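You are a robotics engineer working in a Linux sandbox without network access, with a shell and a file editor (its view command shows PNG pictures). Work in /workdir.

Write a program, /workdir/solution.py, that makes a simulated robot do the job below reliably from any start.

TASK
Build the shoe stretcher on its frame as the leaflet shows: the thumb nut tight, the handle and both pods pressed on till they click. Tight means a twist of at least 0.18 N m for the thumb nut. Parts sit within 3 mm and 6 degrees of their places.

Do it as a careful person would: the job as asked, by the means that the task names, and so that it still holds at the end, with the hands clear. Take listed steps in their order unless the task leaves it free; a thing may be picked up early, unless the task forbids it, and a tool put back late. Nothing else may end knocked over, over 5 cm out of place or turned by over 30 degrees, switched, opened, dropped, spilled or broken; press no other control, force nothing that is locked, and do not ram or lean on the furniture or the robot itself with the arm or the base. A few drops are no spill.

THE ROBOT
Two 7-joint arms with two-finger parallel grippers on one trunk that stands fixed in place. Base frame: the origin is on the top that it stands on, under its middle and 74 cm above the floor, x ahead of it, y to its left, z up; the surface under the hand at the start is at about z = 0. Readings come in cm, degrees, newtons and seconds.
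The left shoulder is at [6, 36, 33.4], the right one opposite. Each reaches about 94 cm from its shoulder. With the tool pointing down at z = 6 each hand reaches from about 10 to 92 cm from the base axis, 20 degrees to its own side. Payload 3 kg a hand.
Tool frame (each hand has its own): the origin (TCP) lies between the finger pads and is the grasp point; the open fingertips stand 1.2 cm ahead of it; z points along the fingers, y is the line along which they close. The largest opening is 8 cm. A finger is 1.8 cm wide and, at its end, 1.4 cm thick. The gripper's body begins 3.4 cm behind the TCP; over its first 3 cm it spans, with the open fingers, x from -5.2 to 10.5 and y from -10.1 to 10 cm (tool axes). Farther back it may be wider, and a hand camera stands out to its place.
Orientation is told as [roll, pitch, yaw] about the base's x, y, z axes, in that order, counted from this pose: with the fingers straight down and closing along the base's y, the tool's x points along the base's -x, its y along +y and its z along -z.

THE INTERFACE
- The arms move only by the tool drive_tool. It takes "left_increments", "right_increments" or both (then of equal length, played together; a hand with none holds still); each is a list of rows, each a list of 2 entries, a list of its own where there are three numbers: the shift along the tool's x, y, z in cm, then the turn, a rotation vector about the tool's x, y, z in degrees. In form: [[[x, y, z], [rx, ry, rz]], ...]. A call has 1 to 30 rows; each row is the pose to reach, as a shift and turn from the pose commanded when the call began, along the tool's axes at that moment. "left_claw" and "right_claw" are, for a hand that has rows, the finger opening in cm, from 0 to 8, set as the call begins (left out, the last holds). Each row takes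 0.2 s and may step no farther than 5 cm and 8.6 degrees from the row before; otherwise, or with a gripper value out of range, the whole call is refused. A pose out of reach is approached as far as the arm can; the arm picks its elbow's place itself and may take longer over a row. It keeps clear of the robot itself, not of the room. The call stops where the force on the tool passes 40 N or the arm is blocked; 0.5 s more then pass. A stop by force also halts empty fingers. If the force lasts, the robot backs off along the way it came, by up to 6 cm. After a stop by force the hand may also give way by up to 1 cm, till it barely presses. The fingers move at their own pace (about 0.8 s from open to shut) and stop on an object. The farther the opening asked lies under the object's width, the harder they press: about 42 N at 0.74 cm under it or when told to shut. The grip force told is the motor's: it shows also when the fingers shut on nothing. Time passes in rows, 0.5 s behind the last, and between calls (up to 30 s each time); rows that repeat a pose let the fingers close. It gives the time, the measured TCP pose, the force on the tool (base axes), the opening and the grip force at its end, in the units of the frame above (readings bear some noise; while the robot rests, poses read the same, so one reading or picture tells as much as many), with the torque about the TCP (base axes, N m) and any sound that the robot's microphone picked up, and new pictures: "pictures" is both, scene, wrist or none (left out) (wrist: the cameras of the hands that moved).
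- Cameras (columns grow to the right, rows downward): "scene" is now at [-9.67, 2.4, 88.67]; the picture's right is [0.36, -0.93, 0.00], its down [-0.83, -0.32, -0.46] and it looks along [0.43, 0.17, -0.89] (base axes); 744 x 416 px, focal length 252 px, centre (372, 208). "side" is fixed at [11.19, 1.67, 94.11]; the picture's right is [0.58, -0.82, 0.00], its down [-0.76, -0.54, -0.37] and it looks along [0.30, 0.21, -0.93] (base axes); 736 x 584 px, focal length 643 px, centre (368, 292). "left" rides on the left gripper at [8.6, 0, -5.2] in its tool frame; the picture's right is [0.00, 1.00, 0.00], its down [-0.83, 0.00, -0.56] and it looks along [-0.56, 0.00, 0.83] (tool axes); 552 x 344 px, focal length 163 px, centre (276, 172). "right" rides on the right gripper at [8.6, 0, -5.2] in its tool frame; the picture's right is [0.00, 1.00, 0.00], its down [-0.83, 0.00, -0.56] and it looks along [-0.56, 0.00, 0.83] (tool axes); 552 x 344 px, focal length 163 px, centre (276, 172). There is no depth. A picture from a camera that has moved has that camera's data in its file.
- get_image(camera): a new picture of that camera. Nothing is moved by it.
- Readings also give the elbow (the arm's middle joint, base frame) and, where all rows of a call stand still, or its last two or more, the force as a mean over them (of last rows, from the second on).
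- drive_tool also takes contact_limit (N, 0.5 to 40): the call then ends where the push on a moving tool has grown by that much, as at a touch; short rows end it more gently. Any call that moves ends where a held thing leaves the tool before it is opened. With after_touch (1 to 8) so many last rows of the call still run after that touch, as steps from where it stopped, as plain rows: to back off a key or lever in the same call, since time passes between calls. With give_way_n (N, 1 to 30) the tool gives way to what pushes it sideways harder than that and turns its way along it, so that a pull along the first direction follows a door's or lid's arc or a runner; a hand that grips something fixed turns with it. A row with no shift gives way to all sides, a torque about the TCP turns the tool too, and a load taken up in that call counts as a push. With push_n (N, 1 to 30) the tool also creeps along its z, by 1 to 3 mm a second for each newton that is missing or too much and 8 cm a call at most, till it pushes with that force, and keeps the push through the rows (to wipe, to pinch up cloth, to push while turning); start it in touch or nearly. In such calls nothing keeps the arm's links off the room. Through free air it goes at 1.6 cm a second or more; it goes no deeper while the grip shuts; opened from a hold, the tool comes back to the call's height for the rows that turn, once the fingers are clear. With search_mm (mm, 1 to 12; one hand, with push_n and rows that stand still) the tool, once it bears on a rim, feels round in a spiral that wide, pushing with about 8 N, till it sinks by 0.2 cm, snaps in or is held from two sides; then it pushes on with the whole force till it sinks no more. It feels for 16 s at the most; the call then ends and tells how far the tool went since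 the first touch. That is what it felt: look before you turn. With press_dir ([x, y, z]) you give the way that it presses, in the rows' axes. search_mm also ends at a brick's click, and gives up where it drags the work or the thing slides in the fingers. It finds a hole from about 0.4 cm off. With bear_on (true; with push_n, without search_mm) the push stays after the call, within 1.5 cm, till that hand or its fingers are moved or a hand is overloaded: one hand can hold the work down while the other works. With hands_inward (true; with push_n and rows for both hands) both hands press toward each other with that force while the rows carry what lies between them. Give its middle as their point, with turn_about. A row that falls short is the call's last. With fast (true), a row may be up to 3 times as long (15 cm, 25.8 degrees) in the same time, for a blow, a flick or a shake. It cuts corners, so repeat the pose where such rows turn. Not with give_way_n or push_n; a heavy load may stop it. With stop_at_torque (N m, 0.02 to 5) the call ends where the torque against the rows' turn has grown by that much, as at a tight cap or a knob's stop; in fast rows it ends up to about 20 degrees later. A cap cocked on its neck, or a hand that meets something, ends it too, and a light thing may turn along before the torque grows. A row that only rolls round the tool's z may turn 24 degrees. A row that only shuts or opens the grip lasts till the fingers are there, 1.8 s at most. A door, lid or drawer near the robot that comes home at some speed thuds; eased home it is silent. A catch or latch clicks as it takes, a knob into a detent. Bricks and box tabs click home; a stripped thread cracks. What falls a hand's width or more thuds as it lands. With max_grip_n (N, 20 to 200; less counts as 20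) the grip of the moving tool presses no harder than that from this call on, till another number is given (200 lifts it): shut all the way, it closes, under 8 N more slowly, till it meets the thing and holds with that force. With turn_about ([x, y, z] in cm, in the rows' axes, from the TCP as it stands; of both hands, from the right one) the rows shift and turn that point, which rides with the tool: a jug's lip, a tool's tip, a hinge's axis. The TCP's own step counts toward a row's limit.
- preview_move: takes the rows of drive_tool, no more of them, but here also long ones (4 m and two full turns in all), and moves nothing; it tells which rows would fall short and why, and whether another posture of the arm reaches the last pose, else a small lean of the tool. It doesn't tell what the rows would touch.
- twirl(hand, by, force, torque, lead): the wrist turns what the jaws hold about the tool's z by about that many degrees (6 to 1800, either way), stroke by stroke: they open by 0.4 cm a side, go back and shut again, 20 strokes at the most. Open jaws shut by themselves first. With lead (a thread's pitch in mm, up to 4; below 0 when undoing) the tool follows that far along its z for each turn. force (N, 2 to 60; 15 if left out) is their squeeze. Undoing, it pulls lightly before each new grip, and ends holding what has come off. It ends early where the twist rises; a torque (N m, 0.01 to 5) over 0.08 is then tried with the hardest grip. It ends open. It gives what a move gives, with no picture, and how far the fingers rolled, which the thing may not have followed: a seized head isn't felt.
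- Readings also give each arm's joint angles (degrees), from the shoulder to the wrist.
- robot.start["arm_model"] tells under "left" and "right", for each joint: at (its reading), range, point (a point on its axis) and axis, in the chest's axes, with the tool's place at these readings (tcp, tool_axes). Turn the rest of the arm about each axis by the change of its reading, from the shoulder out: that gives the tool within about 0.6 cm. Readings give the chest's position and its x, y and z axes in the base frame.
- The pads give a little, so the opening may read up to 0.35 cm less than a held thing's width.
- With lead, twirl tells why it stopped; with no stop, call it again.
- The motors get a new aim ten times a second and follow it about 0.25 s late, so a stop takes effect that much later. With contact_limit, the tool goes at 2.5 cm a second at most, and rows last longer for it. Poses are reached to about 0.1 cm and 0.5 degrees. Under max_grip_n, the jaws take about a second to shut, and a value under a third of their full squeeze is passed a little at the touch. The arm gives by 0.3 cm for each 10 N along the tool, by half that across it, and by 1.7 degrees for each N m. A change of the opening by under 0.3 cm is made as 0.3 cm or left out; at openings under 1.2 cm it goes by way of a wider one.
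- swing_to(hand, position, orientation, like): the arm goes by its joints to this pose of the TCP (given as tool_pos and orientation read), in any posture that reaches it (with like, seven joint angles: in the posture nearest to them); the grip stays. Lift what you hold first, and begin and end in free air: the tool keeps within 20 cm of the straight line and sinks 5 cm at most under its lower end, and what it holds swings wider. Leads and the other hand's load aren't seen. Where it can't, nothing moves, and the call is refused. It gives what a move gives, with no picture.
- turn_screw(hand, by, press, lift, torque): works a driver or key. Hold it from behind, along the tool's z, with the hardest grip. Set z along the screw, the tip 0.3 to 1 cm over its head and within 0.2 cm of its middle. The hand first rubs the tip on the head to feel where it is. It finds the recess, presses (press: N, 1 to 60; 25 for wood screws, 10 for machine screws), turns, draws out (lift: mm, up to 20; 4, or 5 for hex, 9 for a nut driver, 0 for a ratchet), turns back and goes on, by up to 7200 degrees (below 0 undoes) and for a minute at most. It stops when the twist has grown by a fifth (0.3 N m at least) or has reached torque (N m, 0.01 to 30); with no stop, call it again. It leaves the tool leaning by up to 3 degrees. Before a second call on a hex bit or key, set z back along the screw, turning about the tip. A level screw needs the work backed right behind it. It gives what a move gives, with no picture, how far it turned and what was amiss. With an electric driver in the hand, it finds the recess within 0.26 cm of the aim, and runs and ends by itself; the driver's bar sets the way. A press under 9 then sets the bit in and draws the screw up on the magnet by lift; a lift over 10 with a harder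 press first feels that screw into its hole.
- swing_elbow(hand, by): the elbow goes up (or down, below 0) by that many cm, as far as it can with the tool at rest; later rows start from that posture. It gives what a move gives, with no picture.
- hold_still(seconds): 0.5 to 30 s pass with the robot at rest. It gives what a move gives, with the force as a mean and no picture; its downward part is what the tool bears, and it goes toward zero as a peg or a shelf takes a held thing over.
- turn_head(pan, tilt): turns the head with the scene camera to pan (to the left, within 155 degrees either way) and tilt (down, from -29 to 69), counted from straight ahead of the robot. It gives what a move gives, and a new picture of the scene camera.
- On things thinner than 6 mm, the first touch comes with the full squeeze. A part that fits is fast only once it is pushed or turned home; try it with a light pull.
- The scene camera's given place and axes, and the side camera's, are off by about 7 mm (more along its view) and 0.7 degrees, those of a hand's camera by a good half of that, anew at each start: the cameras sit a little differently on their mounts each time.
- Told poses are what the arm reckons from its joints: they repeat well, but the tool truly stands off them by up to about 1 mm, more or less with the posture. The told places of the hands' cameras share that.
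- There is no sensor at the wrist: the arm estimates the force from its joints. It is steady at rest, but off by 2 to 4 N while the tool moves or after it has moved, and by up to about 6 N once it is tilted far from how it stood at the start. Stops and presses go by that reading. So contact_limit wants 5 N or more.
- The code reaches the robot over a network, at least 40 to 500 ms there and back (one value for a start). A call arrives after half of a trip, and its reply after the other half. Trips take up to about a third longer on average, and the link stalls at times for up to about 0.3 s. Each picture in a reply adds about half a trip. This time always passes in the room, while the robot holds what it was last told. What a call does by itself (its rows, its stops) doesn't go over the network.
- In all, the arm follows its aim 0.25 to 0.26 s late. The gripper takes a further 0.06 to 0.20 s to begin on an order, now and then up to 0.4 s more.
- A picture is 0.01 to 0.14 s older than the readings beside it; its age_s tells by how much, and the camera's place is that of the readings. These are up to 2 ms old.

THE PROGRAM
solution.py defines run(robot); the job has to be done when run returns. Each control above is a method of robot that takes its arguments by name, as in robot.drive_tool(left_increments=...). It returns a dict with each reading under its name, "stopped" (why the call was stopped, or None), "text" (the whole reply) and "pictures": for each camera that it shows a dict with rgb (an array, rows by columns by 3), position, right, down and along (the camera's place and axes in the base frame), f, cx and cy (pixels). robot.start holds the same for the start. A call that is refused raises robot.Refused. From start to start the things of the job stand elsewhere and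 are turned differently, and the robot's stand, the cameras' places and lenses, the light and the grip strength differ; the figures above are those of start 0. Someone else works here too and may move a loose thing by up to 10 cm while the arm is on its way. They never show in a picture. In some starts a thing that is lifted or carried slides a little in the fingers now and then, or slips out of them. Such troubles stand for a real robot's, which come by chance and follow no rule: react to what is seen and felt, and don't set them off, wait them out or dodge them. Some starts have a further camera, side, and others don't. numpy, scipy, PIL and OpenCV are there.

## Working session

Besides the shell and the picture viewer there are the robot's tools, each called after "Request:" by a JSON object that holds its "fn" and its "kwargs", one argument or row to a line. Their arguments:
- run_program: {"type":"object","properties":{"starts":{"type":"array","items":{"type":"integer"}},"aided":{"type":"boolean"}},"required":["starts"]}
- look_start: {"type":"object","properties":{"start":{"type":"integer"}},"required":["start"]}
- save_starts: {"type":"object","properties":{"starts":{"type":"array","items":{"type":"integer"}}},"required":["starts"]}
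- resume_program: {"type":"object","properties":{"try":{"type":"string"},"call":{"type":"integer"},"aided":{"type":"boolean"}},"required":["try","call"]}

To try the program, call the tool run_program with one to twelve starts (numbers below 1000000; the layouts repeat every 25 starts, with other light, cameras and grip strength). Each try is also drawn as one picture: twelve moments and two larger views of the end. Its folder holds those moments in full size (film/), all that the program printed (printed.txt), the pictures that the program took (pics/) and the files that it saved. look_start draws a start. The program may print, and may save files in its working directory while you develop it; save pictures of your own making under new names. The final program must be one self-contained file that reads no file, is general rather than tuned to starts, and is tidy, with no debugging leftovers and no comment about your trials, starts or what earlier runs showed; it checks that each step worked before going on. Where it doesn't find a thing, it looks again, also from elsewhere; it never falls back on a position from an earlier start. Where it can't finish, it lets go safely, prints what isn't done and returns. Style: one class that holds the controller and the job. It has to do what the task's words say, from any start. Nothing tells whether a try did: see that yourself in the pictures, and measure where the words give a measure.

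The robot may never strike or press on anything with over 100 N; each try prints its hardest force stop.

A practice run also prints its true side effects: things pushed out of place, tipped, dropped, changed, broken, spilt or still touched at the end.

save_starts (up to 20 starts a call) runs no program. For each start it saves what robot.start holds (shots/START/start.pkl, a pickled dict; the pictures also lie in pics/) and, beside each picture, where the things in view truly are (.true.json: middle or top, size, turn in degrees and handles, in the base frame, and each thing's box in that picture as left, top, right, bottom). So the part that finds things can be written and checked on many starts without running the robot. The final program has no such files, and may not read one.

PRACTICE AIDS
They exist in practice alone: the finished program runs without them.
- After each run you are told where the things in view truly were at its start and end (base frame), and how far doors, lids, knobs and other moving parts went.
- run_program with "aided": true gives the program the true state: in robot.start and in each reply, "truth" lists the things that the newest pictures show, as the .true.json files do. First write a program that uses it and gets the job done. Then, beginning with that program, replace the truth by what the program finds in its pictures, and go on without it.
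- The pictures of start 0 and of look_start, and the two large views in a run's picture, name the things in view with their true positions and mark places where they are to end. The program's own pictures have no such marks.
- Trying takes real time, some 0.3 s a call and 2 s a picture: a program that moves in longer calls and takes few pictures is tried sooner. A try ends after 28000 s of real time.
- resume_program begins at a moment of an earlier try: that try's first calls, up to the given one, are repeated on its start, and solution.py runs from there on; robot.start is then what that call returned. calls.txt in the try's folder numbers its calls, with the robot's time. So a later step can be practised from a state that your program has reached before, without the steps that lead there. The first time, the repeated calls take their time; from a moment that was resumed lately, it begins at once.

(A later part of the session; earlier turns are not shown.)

```bash
cd /workdir && cat dev/base.py dev/geo.py dev/gfit.py dev/g_toe.py dev/g_rest.py dev/m.py t_truth.py; cat solution.py
```

```text
import numpy as np, cv2, pickle
from scipy.spatial.transform import Rotation as Rot
R0=np.diag([-1.,1,-1])
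def ori(r=0,p=0,y=0): return Rot.from_euler('xyz',[r,p,y],degrees=True).as_matrix()@R0
def rpy(R): return Rot.from_matrix(R@R0).as_euler('xyz',degrees=True)
CAM=np.array([8.6,0,-5.2])
class Ex:
    def __init__(s,robot):
        s.r=robot; s.last=robot.start; s.n=0
    def pose(s,h):
        return np.array(s.last[h+'_tool_pos']),ori(*s.last[h+'_orientation'])
    def go(s,h,p,R=None,step=4.,astep=7.,**kw):
        p0,Ra=s.pose(h)
        if R is None: R=Ra
        d=Ra.T@(np.array(p,float)-p0); w=Rot.from_matrix(Ra.T@R).as_rotvec(degrees=True)
        n=int(max(1,np.ceil(np.linalg.norm(d)/step),np.ceil(np.linalg.norm(w)/astep)))
        if n>29:
            f=28/n
            s.go(h,p0+Ra@d*f,Ra@Rot.from_rotvec(w*f,degrees=True).as_matrix(),step,astep)
            return s.go(h,p,R,step,astep,**kw)
        rows=[[list(d*i/n),list(w*i/n)] for i in range(1,n+1)]
        s.last=s.r.drive_tool(**{h+'_increments':rows},**kw)
        e=np.linalg.norm(s.pose(h)[0]-p)
        if s.last['stopped'] or e>0.3: print('go',h,np.round(p,1),s.last['stopped'],round(e,2),s.last['text'][:300])
        return s.last
    def snap(s,cam,name):
        r=s.r.get_image(camera=cam)
        pic=r['pictures'][cam]
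        pickle.dump((pic,{k:v for k,v in r.items() if k!='pictures'}),open(name+'.pkl','wb'))
        return pic
    def cam_at(s,h,c,R,**kw):
        return s.go(h,np.array(c)-R@CAM,R,**kw)
import numpy as np, cv2
from scipy.spatial.transform import Rotation as Rot

def unit(v):
    return v / (np.linalg.norm(v, axis=-1, keepdims=True) + 1e-12)

def pose(shift=(0, 0, 0), roll=0, pitch=0, yaw=0):
    T = np.eye(4)
    T[:3, :3] = Rot.from_euler("xyz", [roll, pitch, yaw], degrees=True).as_matrix()
    T[:3, 3] = shift
    return T

def nudge(d):
    T = np.eye(4)
    T[:3, :3] = Rot.from_rotvec(d[3:6], degrees=True).as_matrix()
    T[:3, 3] = d[:3]
    return T

def carry(T, points):
    return np.asarray(points, float) @ T[:3, :3].T + T[:3, 3]

inv = np.linalg.inv

def lathe(profile, at=(0, 0, 0), sides=20):
    a = np.arange(sides) * 2 * np.pi / sides
    return np.array([np.c_[r * np.cos(a), r * np.sin(a), np.full(sides, z)] for r, z in profile]) + at

def along_x(rings):
    return rings[..., [2, 0, 1]]

def prism(outline, low, high):
    return np.array([np.c_[outline, np.broadcast_to(z, len(outline))] for z in (low, high)], float)

def box(x0, x1, y0, y1, z0, z1):
    return prism([(x0, y0), (x1, y0), (x1, y1), (x0, y1)], z0, z1)

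def rim(x, y, radius, height):
    ring = lathe([(radius, 0)], (x, y, 0), 16)[0]
    ring[:, 2] = height(ring[:, 0], ring[:, 1]) if callable(height) else height
    return ring

class Shape:
    def __init__(self, solids, rims=(), spacing=0.35):
        tris, edges = [], []
        for k, rings in enumerate(solids):
            ends = [np.broadcast_to(r.mean(0), r.shape)[None] for r in (rings[0], rings[-1])]
            grid = np.concatenate([ends[0], rings, ends[1]])
            turn = np.roll(grid, -1, 1)
            if (np.cross(turn[1:] - grid[:-1], grid[1:] - turn[:-1]) * grid[1:]).sum() < 0:
                flip = -1
            else:
                flip = 1
            normal = flip * unit(np.cross(turn[1:] - grid[:-1], grid[1:] - turn[:-1]))
            for corners in ((grid[:-1], turn[:-1], turn[1:]), (grid[:-1], turn[1:], grid[1:])):
                tris.append(np.stack(corners[::flip], 2).reshape(-1, 3, 3))
            for edge in ((grid[1:-1], turn[1:-1], normal[:-1], normal[1:]),
                         (grid[1:-2], grid[2:-1], normal[1:-1], np.roll(normal, 1, 1)[1:-1])):
                e = np.concatenate(edge, 2).reshape(-1, 12)
                edges.append(np.c_[e, np.zeros(len(e)), np.full(len(e), k)])
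        for k, ring in enumerate(rims):
            turn = np.roll(ring, -1, 0)
            normal = np.broadcast_to(unit(np.cross(ring - ring.mean(0), turn - ring).sum(0)), ring.shape)
            edges.append(np.c_[ring, turn, normal, normal, np.ones(len(ring)), np.full(len(ring), -1 - k)])
        tris, e = np.concatenate(tris), np.concatenate(edges)
        self.all_edges = e
        self.tris = tris[np.linalg.norm(np.cross(tris[:, 1] - tris[:, 0], tris[:, 2] - tris[:, 0]), axis=1) > 1e-6]
        length = np.linalg.norm(e[:, 3:6] - e[:, :3], axis=1)
        count = np.where(length > 1e-4, np.ceil(length / spacing), 0).astype(int)
        share = np.concatenate([(np.arange(n) + 0.5) / n for n in count if n])[:, None]
        self.idx, self.share = np.repeat(np.arange(len(e)), count), share
        e = np.repeat(e, count, 0)
        self.point = e[:, :3] * (1 - share) + e[:, 3:6] * share
        self.tangent = unit(e[:, 3:6] - e[:, :3])
        self.length = np.repeat(length / np.maximum(count, 1), count)
        self.sides = e[:, 6:12].reshape(-1, 2, 3)
        self.is_rim = e[:, 12] > 0
        self.tag = e[:, 13]
        self.crease = self.is_rim | ((self.sides[:, 0] * self.sides[:, 1]).sum(1) < 0.55)

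    def seen_from(self, eye, covers=None):
        facing = (self.sides * unit(eye - self.point)[:, None]).sum(2)
        outline = facing[:, 0] * facing[:, 1] < 0
        index = np.flatnonzero(outline | (self.crease & (facing.min(1) > np.where(self.is_rim, 0.3, 0.1))))
        tris = self.tris if covers is None else np.concatenate([self.tris, covers])
        slack = np.where(self.is_rim[index], 1.3, 0.25)
        return index[~hidden(eye, self.point[index], tris, slack)]

def hidden(eye, points, tris, slack=0.25):
    t = (tris - eye).astype(np.float32)
    normal = np.cross(t[:, 1] - t[:, 0], t[:, 2] - t[:, 0])
    depth = (normal * t[:, 0]).sum(1)
    t, normal, depth = t[depth < 0], normal[depth < 0], depth[depth < 0]
    ray = points - eye
    ray = (ray * (1 - slack / np.linalg.norm(ray, axis=1))[:, None]).astype(np.float32)
    hit = ray @ normal.T < depth
    for i in range(3):
        hit &= ray @ np.cross(t[:, i], t[:, (i + 1) % 3]).T < 0
    return hit.any(1)
import sys,pickle; sys.path.insert(0,'/workdir/dev')
from geo import *
from m import Cam,grid
from scipy.optimize import least_squares
def getcam(run,n,dz):
    cal=np.load(f'/workdir/runs/{run}/cal.npy'); cal[:3]+=dz*np.array([0,-.56,.83])
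    c=Cam(f'/workdir/runs/{run}/{n}.pkl',cal); c.log=np.log(c.im.astype(np.float32)+25); c.name=n
    return c
L=lambda n:getcam('005_start0',n,.16)
Rr=lambda n:getcam('007_start0',n,.29)
def search(cam,uv,nrm,reach):
    s=np.arange(-reach-1.5,reach+1.51,.5); tan=nrm[:,::-1]*[1,-1]
    prof=0
    for k in (-1,0,1):
        q=(uv[:,None]+s[None,:,None]*nrm[:,None]+k*.8*tan[:,None]).astype(np.float32)
        prof=prof+cv2.remap(cam.log,q[...,0],q[...,1],cv2.INTER_CUBIC,borderMode=cv2.BORDER_REPLICATE)/3
    prof=np.exp(prof)/100
    d=prof[:,2:]-prof[:,:-2]; s=s[1:-1]
    g=np.sqrt((d**2).sum(2)/3+4*((d-d.mean(2,keepdims=True))**2).sum(2)/3)
    pk=(g[:,1:-1]>=g[:,:-2])&(g[:,1:-1]>g[:,2:])
    sc=pk*np.sqrt(g[:,1:-1])*np.exp(-.5*(s[1:-1]/(.8*reach))**2)
    i=sc.argmax(1)+1; r=np.arange(len(i)); a,b,c=g[r,i-1],g[r,i],g[r,i+1]
    off=s[i]+.5*np.clip(.5*(a-c)/(a-2*b+c-1e-9),-.5,.5)
    return off,b*(sc.max(1)>0)
def gfit(build,P,free,obs,reaches=(6,4,3,2,2,1.5),sig=.3,vs=.06,out=None,s=3,n=3,fingers=True):
    """obs: list of (cam, key of pose); P: dict of params (floats or lists); build(P,key)->(solids,rims,T)"""
    P={k:np.array(v,float) for k,v in P.items()}; P0={k:v.copy() for k,v in P.items()}
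    sl={};k=0
    for f in free: sl[f]=slice(k,k+P[f].size); k+=P[f].size
    N=k; x=np.r_[np.concatenate([P[f].ravel() for f in free]),np.zeros(3*len(obs))]; x0=x.copy()
    sg=np.r_[np.concatenate([np.full(P[f].size,3. if f.startswith('T') else sig) for f in free]),np.full(3*len(obs),vs)]
    def getP(x):
        Q=dict(P); Q.update({f:x[sl[f]].reshape(P[f].shape) for f in free}); return Q
    keys=sorted({o[1] for o in obs})
    def shapes(x):
        Q=getP(x); r={}
        for key in keys:
            so,ri,T=build(Q,key); r[key]=(Shape(so,ri),T)
        return r
    for reach in reaches:
        S=shapes(x); M=[]
        for j,(cam,key) in enumerate(obs):
            sh,T=S[key]; dv=x[N+3*j:N+3*j+3]
            i=sh.seen_from(carry(inv(T),cam.t-dv))
            W=carry(T,sh.point[i])+dv; ok=((W-cam.t)@cam.R[:,2])>2; i=i[ok];W=W[ok]
            uv=cam.proj(W); t=cam.proj(W+.05*sh.tangent[i]@T[:3,:3].T)-uv
            ln=np.linalg.norm(t,axis=1)/.05*sh.length[i]
            ok=(uv>4).all(1)&(uv[:,0]<548)&(uv[:,1]<325)&(ln>.5)
            if fingers: ok&=~((uv[:,1]>215)&(abs(uv[:,0]-276)>55)&(abs(uv[:,0]-276)<100+(uv[:,1]-215)*.8))
            i,uv,t,ln=i[ok],uv[ok],unit(t[ok]),ln[ok]; nr=t[:,::-1]*[1,-1]
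            if len(i)==0: M.append(None); continue
            off,g=search(cam,uv,nr,reach); w=np.sqrt(np.clip(g/.12,0,1)**2*np.minimum(ln,4)/4)
            M.append((sh.idx[i],sh.share[i],uv+off[:,None]*nr,nr,w,uv))
        def res(x,S=None):
            S=S or shapes(x); r=[]
            for j,((cam,key),m) in enumerate(zip(obs,M)):
                if m is None: continue
                sh,T=S[key]; e=sh.all_edges[m[0]]; p=e[:,:3]*(1-m[1])+e[:,3:6]*m[1]
                r.append(((cam.proj(carry(T,p)+x[N+3*j:N+3*j+3])-m[2])*m[3]).sum(1))
            return np.concatenate(r)
        r0=res(x,S); J=np.stack([(res(x+np.eye(len(x))[k]*1e-3,S if k>=N else None)-r0)/1e-3 for k in range(len(x))],1)
        w0=np.concatenate([m[4] for m in M if m is not None]); dx=np.zeros(len(x))
        for it in range(8):
            r=r0+J@dx; w=w0**2/(1+(r/(.25*reach))**2)**(1 if it<3 else 2)
            H=J.T@(J*w[:,None])+np.diag(1/sg**2); dx=np.linalg.solve(H,-J.T@(w*r0)-(x-x0)/sg**2)
        x=x+dx
    print('med res',np.median(abs(r[w0>.5])).round(3),'n',len(r))
    sd=np.sqrt(np.diag(inv(H))); Q=getP(x)
    for f in free: print(f,'=',np.round(Q[f],3).tolist(),'±',np.round(sd[sl[f]].max(),2))
    if out:
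        ims=[]
        for (cam,key),m in zip(obs,M):
            if m is None: continue
            uv=m[5]; lo=np.maximum(uv.min(0).astype(int)-8,0); hi=uv.max(0).astype(int)+8
            k=min(s,(1500/n)/(hi[0]-lo[0]),330/(hi[1]-lo[1]))
            im=cv2.resize(cam.im[lo[1]:hi[1],lo[0]:hi[0]],None,fx=k,fy=k,interpolation=cv2.INTER_CUBIC)
            for p,w in zip(uv,m[4]): cv2.circle(im,tuple(np.round(((p-lo+.5)*k-.5)*8).astype(int)),8,(0,255,0) if w>.4 else (255,0,255),-1,cv2.LINE_AA,3)
            ims.append(im[::-1,::-1])
        cv2.imwrite(out,grid(ims,n))
    return Q
from gfit import *
XS=np.array([-7,-5.8,-4.5,-3,-1.7,-.8,.3,1.8,3.2,4.5,5.6,6.4,7])
def build(P,key):
    side=1 if key=='L' else -1
    xs=XS.copy(); xs[0]=P['x0']; xs[-1]=P['x1']; xs[2]=P['xc']
    H=P['H'];W=P['W']; yin=np.r_[P['ch'],P['ch']*(xs[2]-xs[1])/(xs[2]-xs[0]),np.zeros(len(xs)-2)]
    n=np.interp(xs,[-7,-4.5,-1.7,2,7],P['n']); a=np.radians(np.linspace(0,90,9))
    rings=[]
    for x,h,w,y0,e,yt,yb in zip(xs,H,W,yin,n,P['yt'],P['yb']):
        y1=y0+yt; y0=y0+yb
        y=y1+(w-y1)*np.abs(np.cos(a))**(2/e); z=h*np.sin(a)**(2/e)
        yz=np.r_[[[y0,0]],np.c_[y,z]]
        rings.append(np.c_[np.full(len(yz),x),side*yz[:,0],yz[:,1]])
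    rims=[]
    for k in ('h1'+key,'h2'+key,'h3'+key):
        x,y,z,r,sx,sy=P[k]
        rims.append(rim(x,side*y,r,lambda X,Y:z+sx*(X-x)+sy*(side*Y-y)))
    T=P['T'+key]
    return [np.array(rings)],rims,pose((T[0],T[1],0),yaw=T[2])@pose((0,-1.9*side,0))
P=pickle.load(open('toe.pk','rb'))
P.update(yt=[0,0,0,.05,.1,.15,.2,.2,.2,.15,.1,.05,0],yb=np.zeros(13),H=[4.4,4.4,4.4,4.4,4.4,4.1,3.72,3.35,3.02,2.7,2.4,2.05,1.7],h1L=[-4.45,1.0,4.4,.31,0,0],h1R=[-4.45,1.1,4.4,.31,0,0],h2L=[4.12,.8,2.62,.31,-.2,-.1],h2R=[4.12,.8,2.62,.31,-.2,-.1],h3R=[1.9,2,2.2,.26,0,0],h3L=[1.0,1.9,2.5,.26,0,0])
obs=[(L(n),'L') for n in ['lt0','lt1','lt2']]+[(L(n),'R') for n in ['rt0','rt1','rt2']]+[(Rr(n),'R') for n in 'rt_top rt_a rt_b rt_top2 rt_c rt_top3 rt_d rt_top4 rt_e rt_top5'.split()]+[(Rr(n),'L') for n in 'lt_top lt_a lt_b lt_top2'.split()]
Q=gfit(build,P,['TL','TR','x1','xc','ch','H','W','n','yt','h1L','h2L','h3L','h1R','h2R','h3R'],obs,reaches=(8,6,6,4,4,3,2,2,1.5),vs=.1,out='/workdir/pics/v1.png',n=5)
pickle.dump(Q,open('/workdir/dev/toe2.pk','wb'))
from gfit import *
which=sys.argv[1:]
def TT(T): return pose((T[0],T[1],0),yaw=T[2])
def pin(u,v,top,r,tl,tr,z0): return lathe([(r,z0),(r,top-tl),(tr,top)],(u,v,0),12)
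def fork(u,t,w,top,sw,sb,cz,cw,z0):
    o=[(-w,z0),(w,z0),(w,top),(cw,top),(sw,cz),(sw,sb),(-sw,sb),(-sw,cz),(-cw,top),(-w,top)]
    return [along_x(prism(x,u-t,u+t)) for x in ([(-w,z0),(w,z0),(w,sb),(-w,sb)],[(sw,sb),(w,sb),(w,top),(cw,top),(sw,cz)],[(-sw,sb),(-w,sb),(-w,top),(-cw,top),(-sw,cz)])]
if 'frame' in which:
    def build(P,key):
        z=P['z']; so=[box(-11.55,11.55,-P['w'],P['w'],z-.3,z)]
        for k in ('heel','long','short'):
            u,v,top=P[k]
            so+=[pin(u,s*v,top,*P['pin'],z) for s in (1,-1)]
        u,top,r,tl,tr=P['stud']; so.append(pin(u,0,top,r,tl,tr,z))
        so+=fork(P['f1'],*P['fork'],z)+fork(P['f2'],*P['fork2'],z)
        return so,[],TT(P['T'])
    P=dict(z=1.35,w=2.1,heel=[-7.2,1.3,5.6],long=[2.05,1.45,6.3],short=[10.65,1.25,3.0],pin=[.25,.35,.1],stud=[4.25,6.9,.3,.1,.2],f1=-11.15,f2=-2.25,fork=[.3,1.1,4.9,.45,3.5,4.5,.65],fork2=[.3,1.1,4.9,.45,3.5,4.5,.65],T=[36.65,14.8,-90])
    obs=[(L(n),0) for n in 'fa0 fa1 fa2 fa3 fa4 fb0 fb1 fb2 fc0 fc1 fc2'.split()]+[(Rr(n),0) for n in 'fr_a fr_b'.split()]
    Q=gfit(build,P,['T'],obs,reaches=(5,3),vs=.1)
    Q=gfit(build,Q,[k for k in P],obs,reaches=(4,3,3,2,2,1.5),vs=.1,out='/workdir/pics/v1.png',n=3)
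ims=[]
def add():
    ims.append(cv2.imread('/workdir/pics/tmp.png'))
if 'heel' in which:
    def build(P,key):
        xs=P['xs'];ys=P['ys']
        o=np.r_[np.c_[xs,ys],np.c_[xs,-ys][::-1]]
        x2=P['xs2'];y2=P['ys2']; o2=np.r_[np.c_[x2,y2],np.c_[x2,-y2][::-1]]
        zt=np.r_[P['zt'],P['zt'][::-1]]
        rings=np.array([np.c_[o,0*zt],np.c_[(o+o2)/2*P['bulge'],zt/2],np.c_[o2,zt]])
        x,y,z,r,sx=P['h']
        return [rings],[rim(x,s*y,r,lambda X,Y:z+sx*(X-x)) for s in (1,-1)],TT(P['T'])
    xs=[2.75,1,-.5,-1.6,-2.3,-2.7]; ys=[2.9,2.85,2.6,2.0,1.25,.4]
    P=dict(xs=xs,ys=ys,xs2=np.array(xs)*.9+.27,ys2=np.array(ys)*.85,zt=[4.4]*6,bulge=1.0,h=[-.3,1.3,4.4,.31,0],T=[48.6,41.9,-63])
    obs=[(L(n),0) for n in 'heel heel2 wheel2 pods top0 fb2 sp1'.split()]
    Q=gfit(build,P,[k for k in P],obs,reaches=(12,8,6,4,3,3,2,2,1.5),vs=.1,out='/workdir/pics/tmp.png',n=7);add()
if 'yoke' in which:
    def build(P,key):
        o=np.r_[P['o'],P['o'][::-1]*[1,-1]]; z=P['z']
        return [prism(o,z-.3,z)],[rim(P['h'][0],s*P['h'][1],P['h'][2],z) for s in (1,-1)]+[rim(P['g'][0],0,P['g'][1],z)],TT(P['T'])
    P=dict(o=[[-1.95,2.3],[-.6,2.3],[1.95,.7]],z=1.9,h=[-1.1,1.5,.31],g=[1.1,.33],T=[48.9,25.6,-88])
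    obs=[(L(n),0) for n in 'yoke wheel wheel2 fa0 heel pods'.split()]
    Q=gfit(build,P,[k for k in P],obs,reaches=(6,4,3,3,2,2,1.5),vs=.1,out='/workdir/pics/tmp.png',n=7);add()
def TL(T): return pose(T[:3],yaw=T[3])@pose(pitch=-(T[4] if len(T)>4 else 0))
if 'wheel' in which:
    def build(P,key):
        r,t,h=P['d']; return [along_x(lathe([(h,-t),(r,-t),(r,t),(h,t),(h,-t)],sides=24))],[],TL(P['T'])
    P=dict(d=[1.9,.7,.45],T=[48.7,32,3.4,-88])
    obs=[(L(n),0) for n in 'wheel wheel2 fa0 heel heel2 pods'.split()]
    Q=gfit(build,P,[k for k in P],obs,reaches=(4,3,3,2,2,1.5),vs=.1,out='/workdir/pics/tmp.png',n=7);add()
if 'spindle' in which:
    def build(P,key):
        x=P['x'];r=P['r']
        prof=[(r[0]-.15,x[0]),(r[0],x[0]+.2),(r[0],x[1]),(r[1],x[1]),(r[1],x[2]),(r[0],x[2]),(r[0],x[3]),(r[1],x[3]),(r[1],x[4]),(r[0],x[4]),(r[0],x[5]),(r[2],x[5]),(r[2],x[6]),(r[3],x[7])]
        return [along_x(lathe(prof,sides=16))],[],TL(P['T'])
    P=dict(x=[-8.4,3.3,3.6,4.5,4.8,5.4,5.7,8.4],r=[.4,.8,1.0,.35],T=[25.7,26.8,2.6,-103])
    obs=[(L(n),0) for n in 'sp0 sp1 sp2 fb2'.split()]+[(Rr(n),0) for n in 'sp_a sp_b sp_e'.split()]
    Q=gfit(build,P,[k for k in P],obs,reaches=(6,4,3,3,2,2,1.5),vs=.1,out='/workdir/pics/tmp.png',n=4);add()
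if 'handle' in which:
    def build(P,key):
        r,r2,h,l,c,cr=P['d']; return [along_x(lathe([(r2-cr,-2.35),(r2-.3*cr,-2.35+.3*c),(r2,-2.35+c),(r,l),(h,l),(h,0)],sides=24))],[],TL(P['T'])
    P=dict(d=[1.25,1.25,.42,2.35,.3,.3],T=[28.7,40.2,2.6,-103,-2])
    obs=[(L(n),0) for n in 'sp0 sp1 sp2 top0'.split()]+[(Rr(n),0) for n in 'sp_b sp_e pod_a'.split()]
    Q=gfit(build,P,[k for k in P],obs,reaches=(4,3,3,2,2,1.5),vs=.1,out='/workdir/pics/tmp.png',n=7);add()
if 'pod' in which:
    def build(P,key):
        z=P['z'];r=P['r']
        return [along_x(lathe([(r[0],-1.15),(r[1],z[0]),(r[2],z[1]),(r[3],z[2]),(r[3],z[3]),(r[4],z[3]),(r[4],z[4]),(r[5],z[5])],sides=16))],[],TL(P['T'+key])
    P=dict(z=[-1.03,-.8,-.5,.35,.95,1.15],r=[.15,.45,.7,.8,.24,.12],TB=[34.9,31.9,.8,-4],TW=[42.1,32.7,.8,70])
    obs=[(L(n),'B') for n in 'pods fa0 fb2 sp2 wheel2 sp0'.split()]+[(Rr(n),'B') for n in 'pod_a'.split()]+[(L(n),'W') for n in 'pods fa0 wheel wheel2 heel'.split()]+[(Rr(n),'W') for n in 'pod_a'.split()]
    Q=gfit(build,P,[k for k in P],obs,reaches=(4,3,3,2,2,1.5),vs=.1,s=4,out='/workdir/pics/tmp.png',n=13);add()
if ims:
    W=max(i.shape[1] for i in ims)
    cv2.imwrite('/workdir/pics/v2.png',np.vstack([cv2.copyMakeBorder(i,0,0,0,W-i.shape[1],0) for i in ims]))
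import numpy as np, cv2, pickle
from scipy.spatial.transform import Rotation as Rot
from ba import camRT
class Cam:
    def __init__(s,f,cal,dz=0):
        c=pickle.load(open(f,'rb'))[0]; R,t=camRT(c)
        s.t=t+R@cal[:3]+[0,0,dz]; s.R=R@Rot.from_rotvec(cal[3:6],degrees=True).as_matrix(); s.f=c['f']; s.c=np.array([c['cx'],c['cy']])-.5; s.im=c['rgb'][:,:,::-1].copy()
    def proj(s,P):
        q=(np.asarray(P,float)-s.t)@s.R
        return s.c+s.f*q[...,:2]/q[...,2:]
    def ray(s,u):
        d=s.R@np.r_[(np.array(u)-s.c)/s.f,1]; return s.t,d/np.linalg.norm(d)
def plane(cam,o,ex,ey,xr,yr,k=60,ticks=True):
    xs=np.arange(xr[0],xr[1],1/k); ys=np.arange(yr[1],yr[0],-1/k)
    X,Y=np.meshgrid(xs,ys)
    P=np.array(o)+X[...,None]*np.array(ex)+Y[...,None]*np.array(ey)
    uv=cam.proj(P).astype(np.float32)
    im=cv2.remap(cam.im,uv[...,0],uv[...,1],cv2.INTER_CUBIC)
    if ticks:
        for x in range(int(np.ceil(xr[0])),int(xr[1])+1):
            for y in range(int(np.ceil(yr[0])),int(yr[1])+1):
                p=(int(round((x-xr[0])*k)),int(round((yr[1]-y)*k)))
                cv2.drawMarker(im,p,(0,0,255) if x%5==0 and y%5==0 else (255,255,0),cv2.MARKER_CROSS,5,1)
            cv2.putText(im,str(x),(int((x-xr[0])*k)-5,10),0,.4,(0,255,255),1)
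        for y in range(int(np.ceil(yr[0])),int(yr[1])+1): cv2.putText(im,str(y),(0,int((yr[1]-y)*k)+4),0,.4,(0,255,255),1)
    return im
def grid(ims,n):
    h=max(i.shape[0] for i in ims); w=max(i.shape[1] for i in ims)
    ims=[cv2.copyMakeBorder(i,0,h-i.shape[0],0,w-i.shape[1],cv2.BORDER_CONSTANT) for i in ims]
    while len(ims)%n: ims.append(ims[0]*0)
    return np.vstack([np.hstack(ims[i:i+n]) for i in range(0,len(ims),n)])
def tri(rays):
    A=np.zeros((3,3));b=np.zeros(3)
    for o,d in rays:
        M=np.eye(3)-np.outer(d,d);A+=M;b+=M@o
    return np.linalg.solve(A,b)
import json,glob,pickle,sys
A={}
for s in range(25):
    T={}
    fs=glob.glob(f'shots/{s}/pics/*.true.json')
    if not fs: continue
    for f in fs:
        for t in json.load(open(f))['things']: T[t['name']]=t
    d=pickle.load(open(f'shots/{s}/start.pkl','rb'))
    print('==',s,len(d['pictures']),d['left_tool_pos'],d['right_tool_pos'],d['head pan, tilt'], d['pictures']['right']['f'], d['pictures']['scene']['f'], d['pictures']['scene']['position'],d['chest position'])
    for n in T: A.setdefault(n,{})[s]=T[n]
for n in sorted(A):
    if 'strap' in n: continue
    print(n, next(iter(A[n].values())).get('size'))
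    print('  '+' | '.join(f"{s}:{t['centre'][0]},{t['centre'][1]},{t['centre'][2]} {t.get('yaw',0):.0f}/{t.get('tilt')}" for s,t in A[n].items()))
import numpy as np, cv2, pickle
from scipy.spatial.transform import Rotation as Rot
R0=np.diag([-1.,1,-1])
def ori(r=0,p=0,y=0): return Rot.from_euler('xyz',[r,p,y],degrees=True).as_matrix()@R0
def rpy(R): return Rot.from_matrix(R@R0).as_euler('xyz',degrees=True)
CAM=np.array([8.6,0,-5.2])
class Ex:
    def __init__(s,robot):
        s.r=robot; s.last=robot.start; s.n=0
    def pose(s,h):
        return np.array(s.last[h+'_tool_pos']),ori(*s.last[h+'_orientation'])
    def go(s,h,p,R=None,step=4.,astep=7.,**kw):
        p0,Ra=s.pose(h)
        if R is None: R=Ra
        d=Ra.T@(np.array(p,float)-p0); w=Rot.from_matrix(Ra.T@R).as_rotvec(degrees=True)
        n=int(max(1,np.ceil(np.linalg.norm(d)/step),np.ceil(np.linalg.norm(w)/astep)))
        if n>29:
            f=28/n
            s.go(h,p0+Ra@d*f,Ra@Rot.from_rotvec(w*f,degrees=True).as_matrix(),step,astep)
            return s.go(h,p,R,step,astep,**kw)
        rows=[[list(d*i/n),list(w*i/n)] for i in range(1,n+1)]
        s.last=s.r.drive_tool(**{h+'_increments':rows},**kw)
        e=np.linalg.norm(s.pose(h)[0]-p)
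        if s.last['stopped'] or e>0.3: print('go',h,np.round(p,1),s.last['stopped'],round(e,2),s.last['text'][:300])
        return s.last
    def snap(s,cam,name):
        r=s.r.get_image(camera=cam)
        pic=r['pictures'][cam]
        pickle.dump((pic,{k:v for k,v in r.items() if k!='pictures'}),open(name+'.pkl','wb'))
        return pic
    def cam_at(s,h,c,R,**kw):
        return s.go(h,np.array(c)-R@CAM,R,**kw)
def run(robot):
    e=Ex(robot)
    def prev(h,pts):
        p0,Ra=e.pose(h)
        rows=[[list(Ra.T@(np.array(p,float)-p0)),list(Rot.from_matrix(Ra.T@R).as_rotvec(degrees=True))] for p,R in pts]
        try:
            r=robot.preview_move(**{h+'_increments':rows}); print('PREV',h,{k:v for k,v in r.items() if k!='text'})
        except robot.Refused as x: print('refused',x)
    def swing(h,p,o,like=None):
        try:
            t=e.last['clock']
            e.last=robot.swing_to(hand=h,position=p,orientation=o,**({'like':like} if like else {})); print('SWING',h,p,o,e.last['stopped'],e.last[h+'_joint angles'],e.last['clock']-t,e.last[h+'_tool_pos'])
        except robot.Refused as x: print('refused',x)
    e.go('right',[40,-30,32],ori())
    prev('left',[([30,41,25],ori()),([25,41,15],ori()),([25,41,3],ori()),([20,41,3],ori())])
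    prev('left',[([40,20,25],ori())])
    swing('left',[20,70,30],[0,0,90])
    for yaw in (22,112,-68):
      for pit in (0,25):
        R=Rot.from_euler('z',60,degrees=True).as_matrix()@Rot.from_euler('y',-pit,degrees=True).as_matrix()@Rot.from_euler('z',yaw-60,degrees=True).as_matrix()@R0
        print(yaw,pit)
        prev('right',[([35,10,25],ori(0,0,yaw)),([22,35,12],R),([18.4,41.3,10],R),([18.4,41.3,3],R)])
    e.go('right',[30,-8,15],ori(0,0,90))
    for p in (-60,-75,-85):
        e.go('right',[30,-8+22,12],ori(0,p,90))
        print(e.last['right_joint angles'])
        e.go('right',[30,-8+22,1.5],step=1,contact_limit=6)
        e.go('right',[30,-8+22,12])
    swing('right',[40,-30,32],[0,0,0])
    swing('left',[36,12,14],[0,-75,90])
    prev('left',[([36,12,6],ori(0,-75,90))])
    print({k:v for k,v in e.last.items() if k not in('text',)})
```

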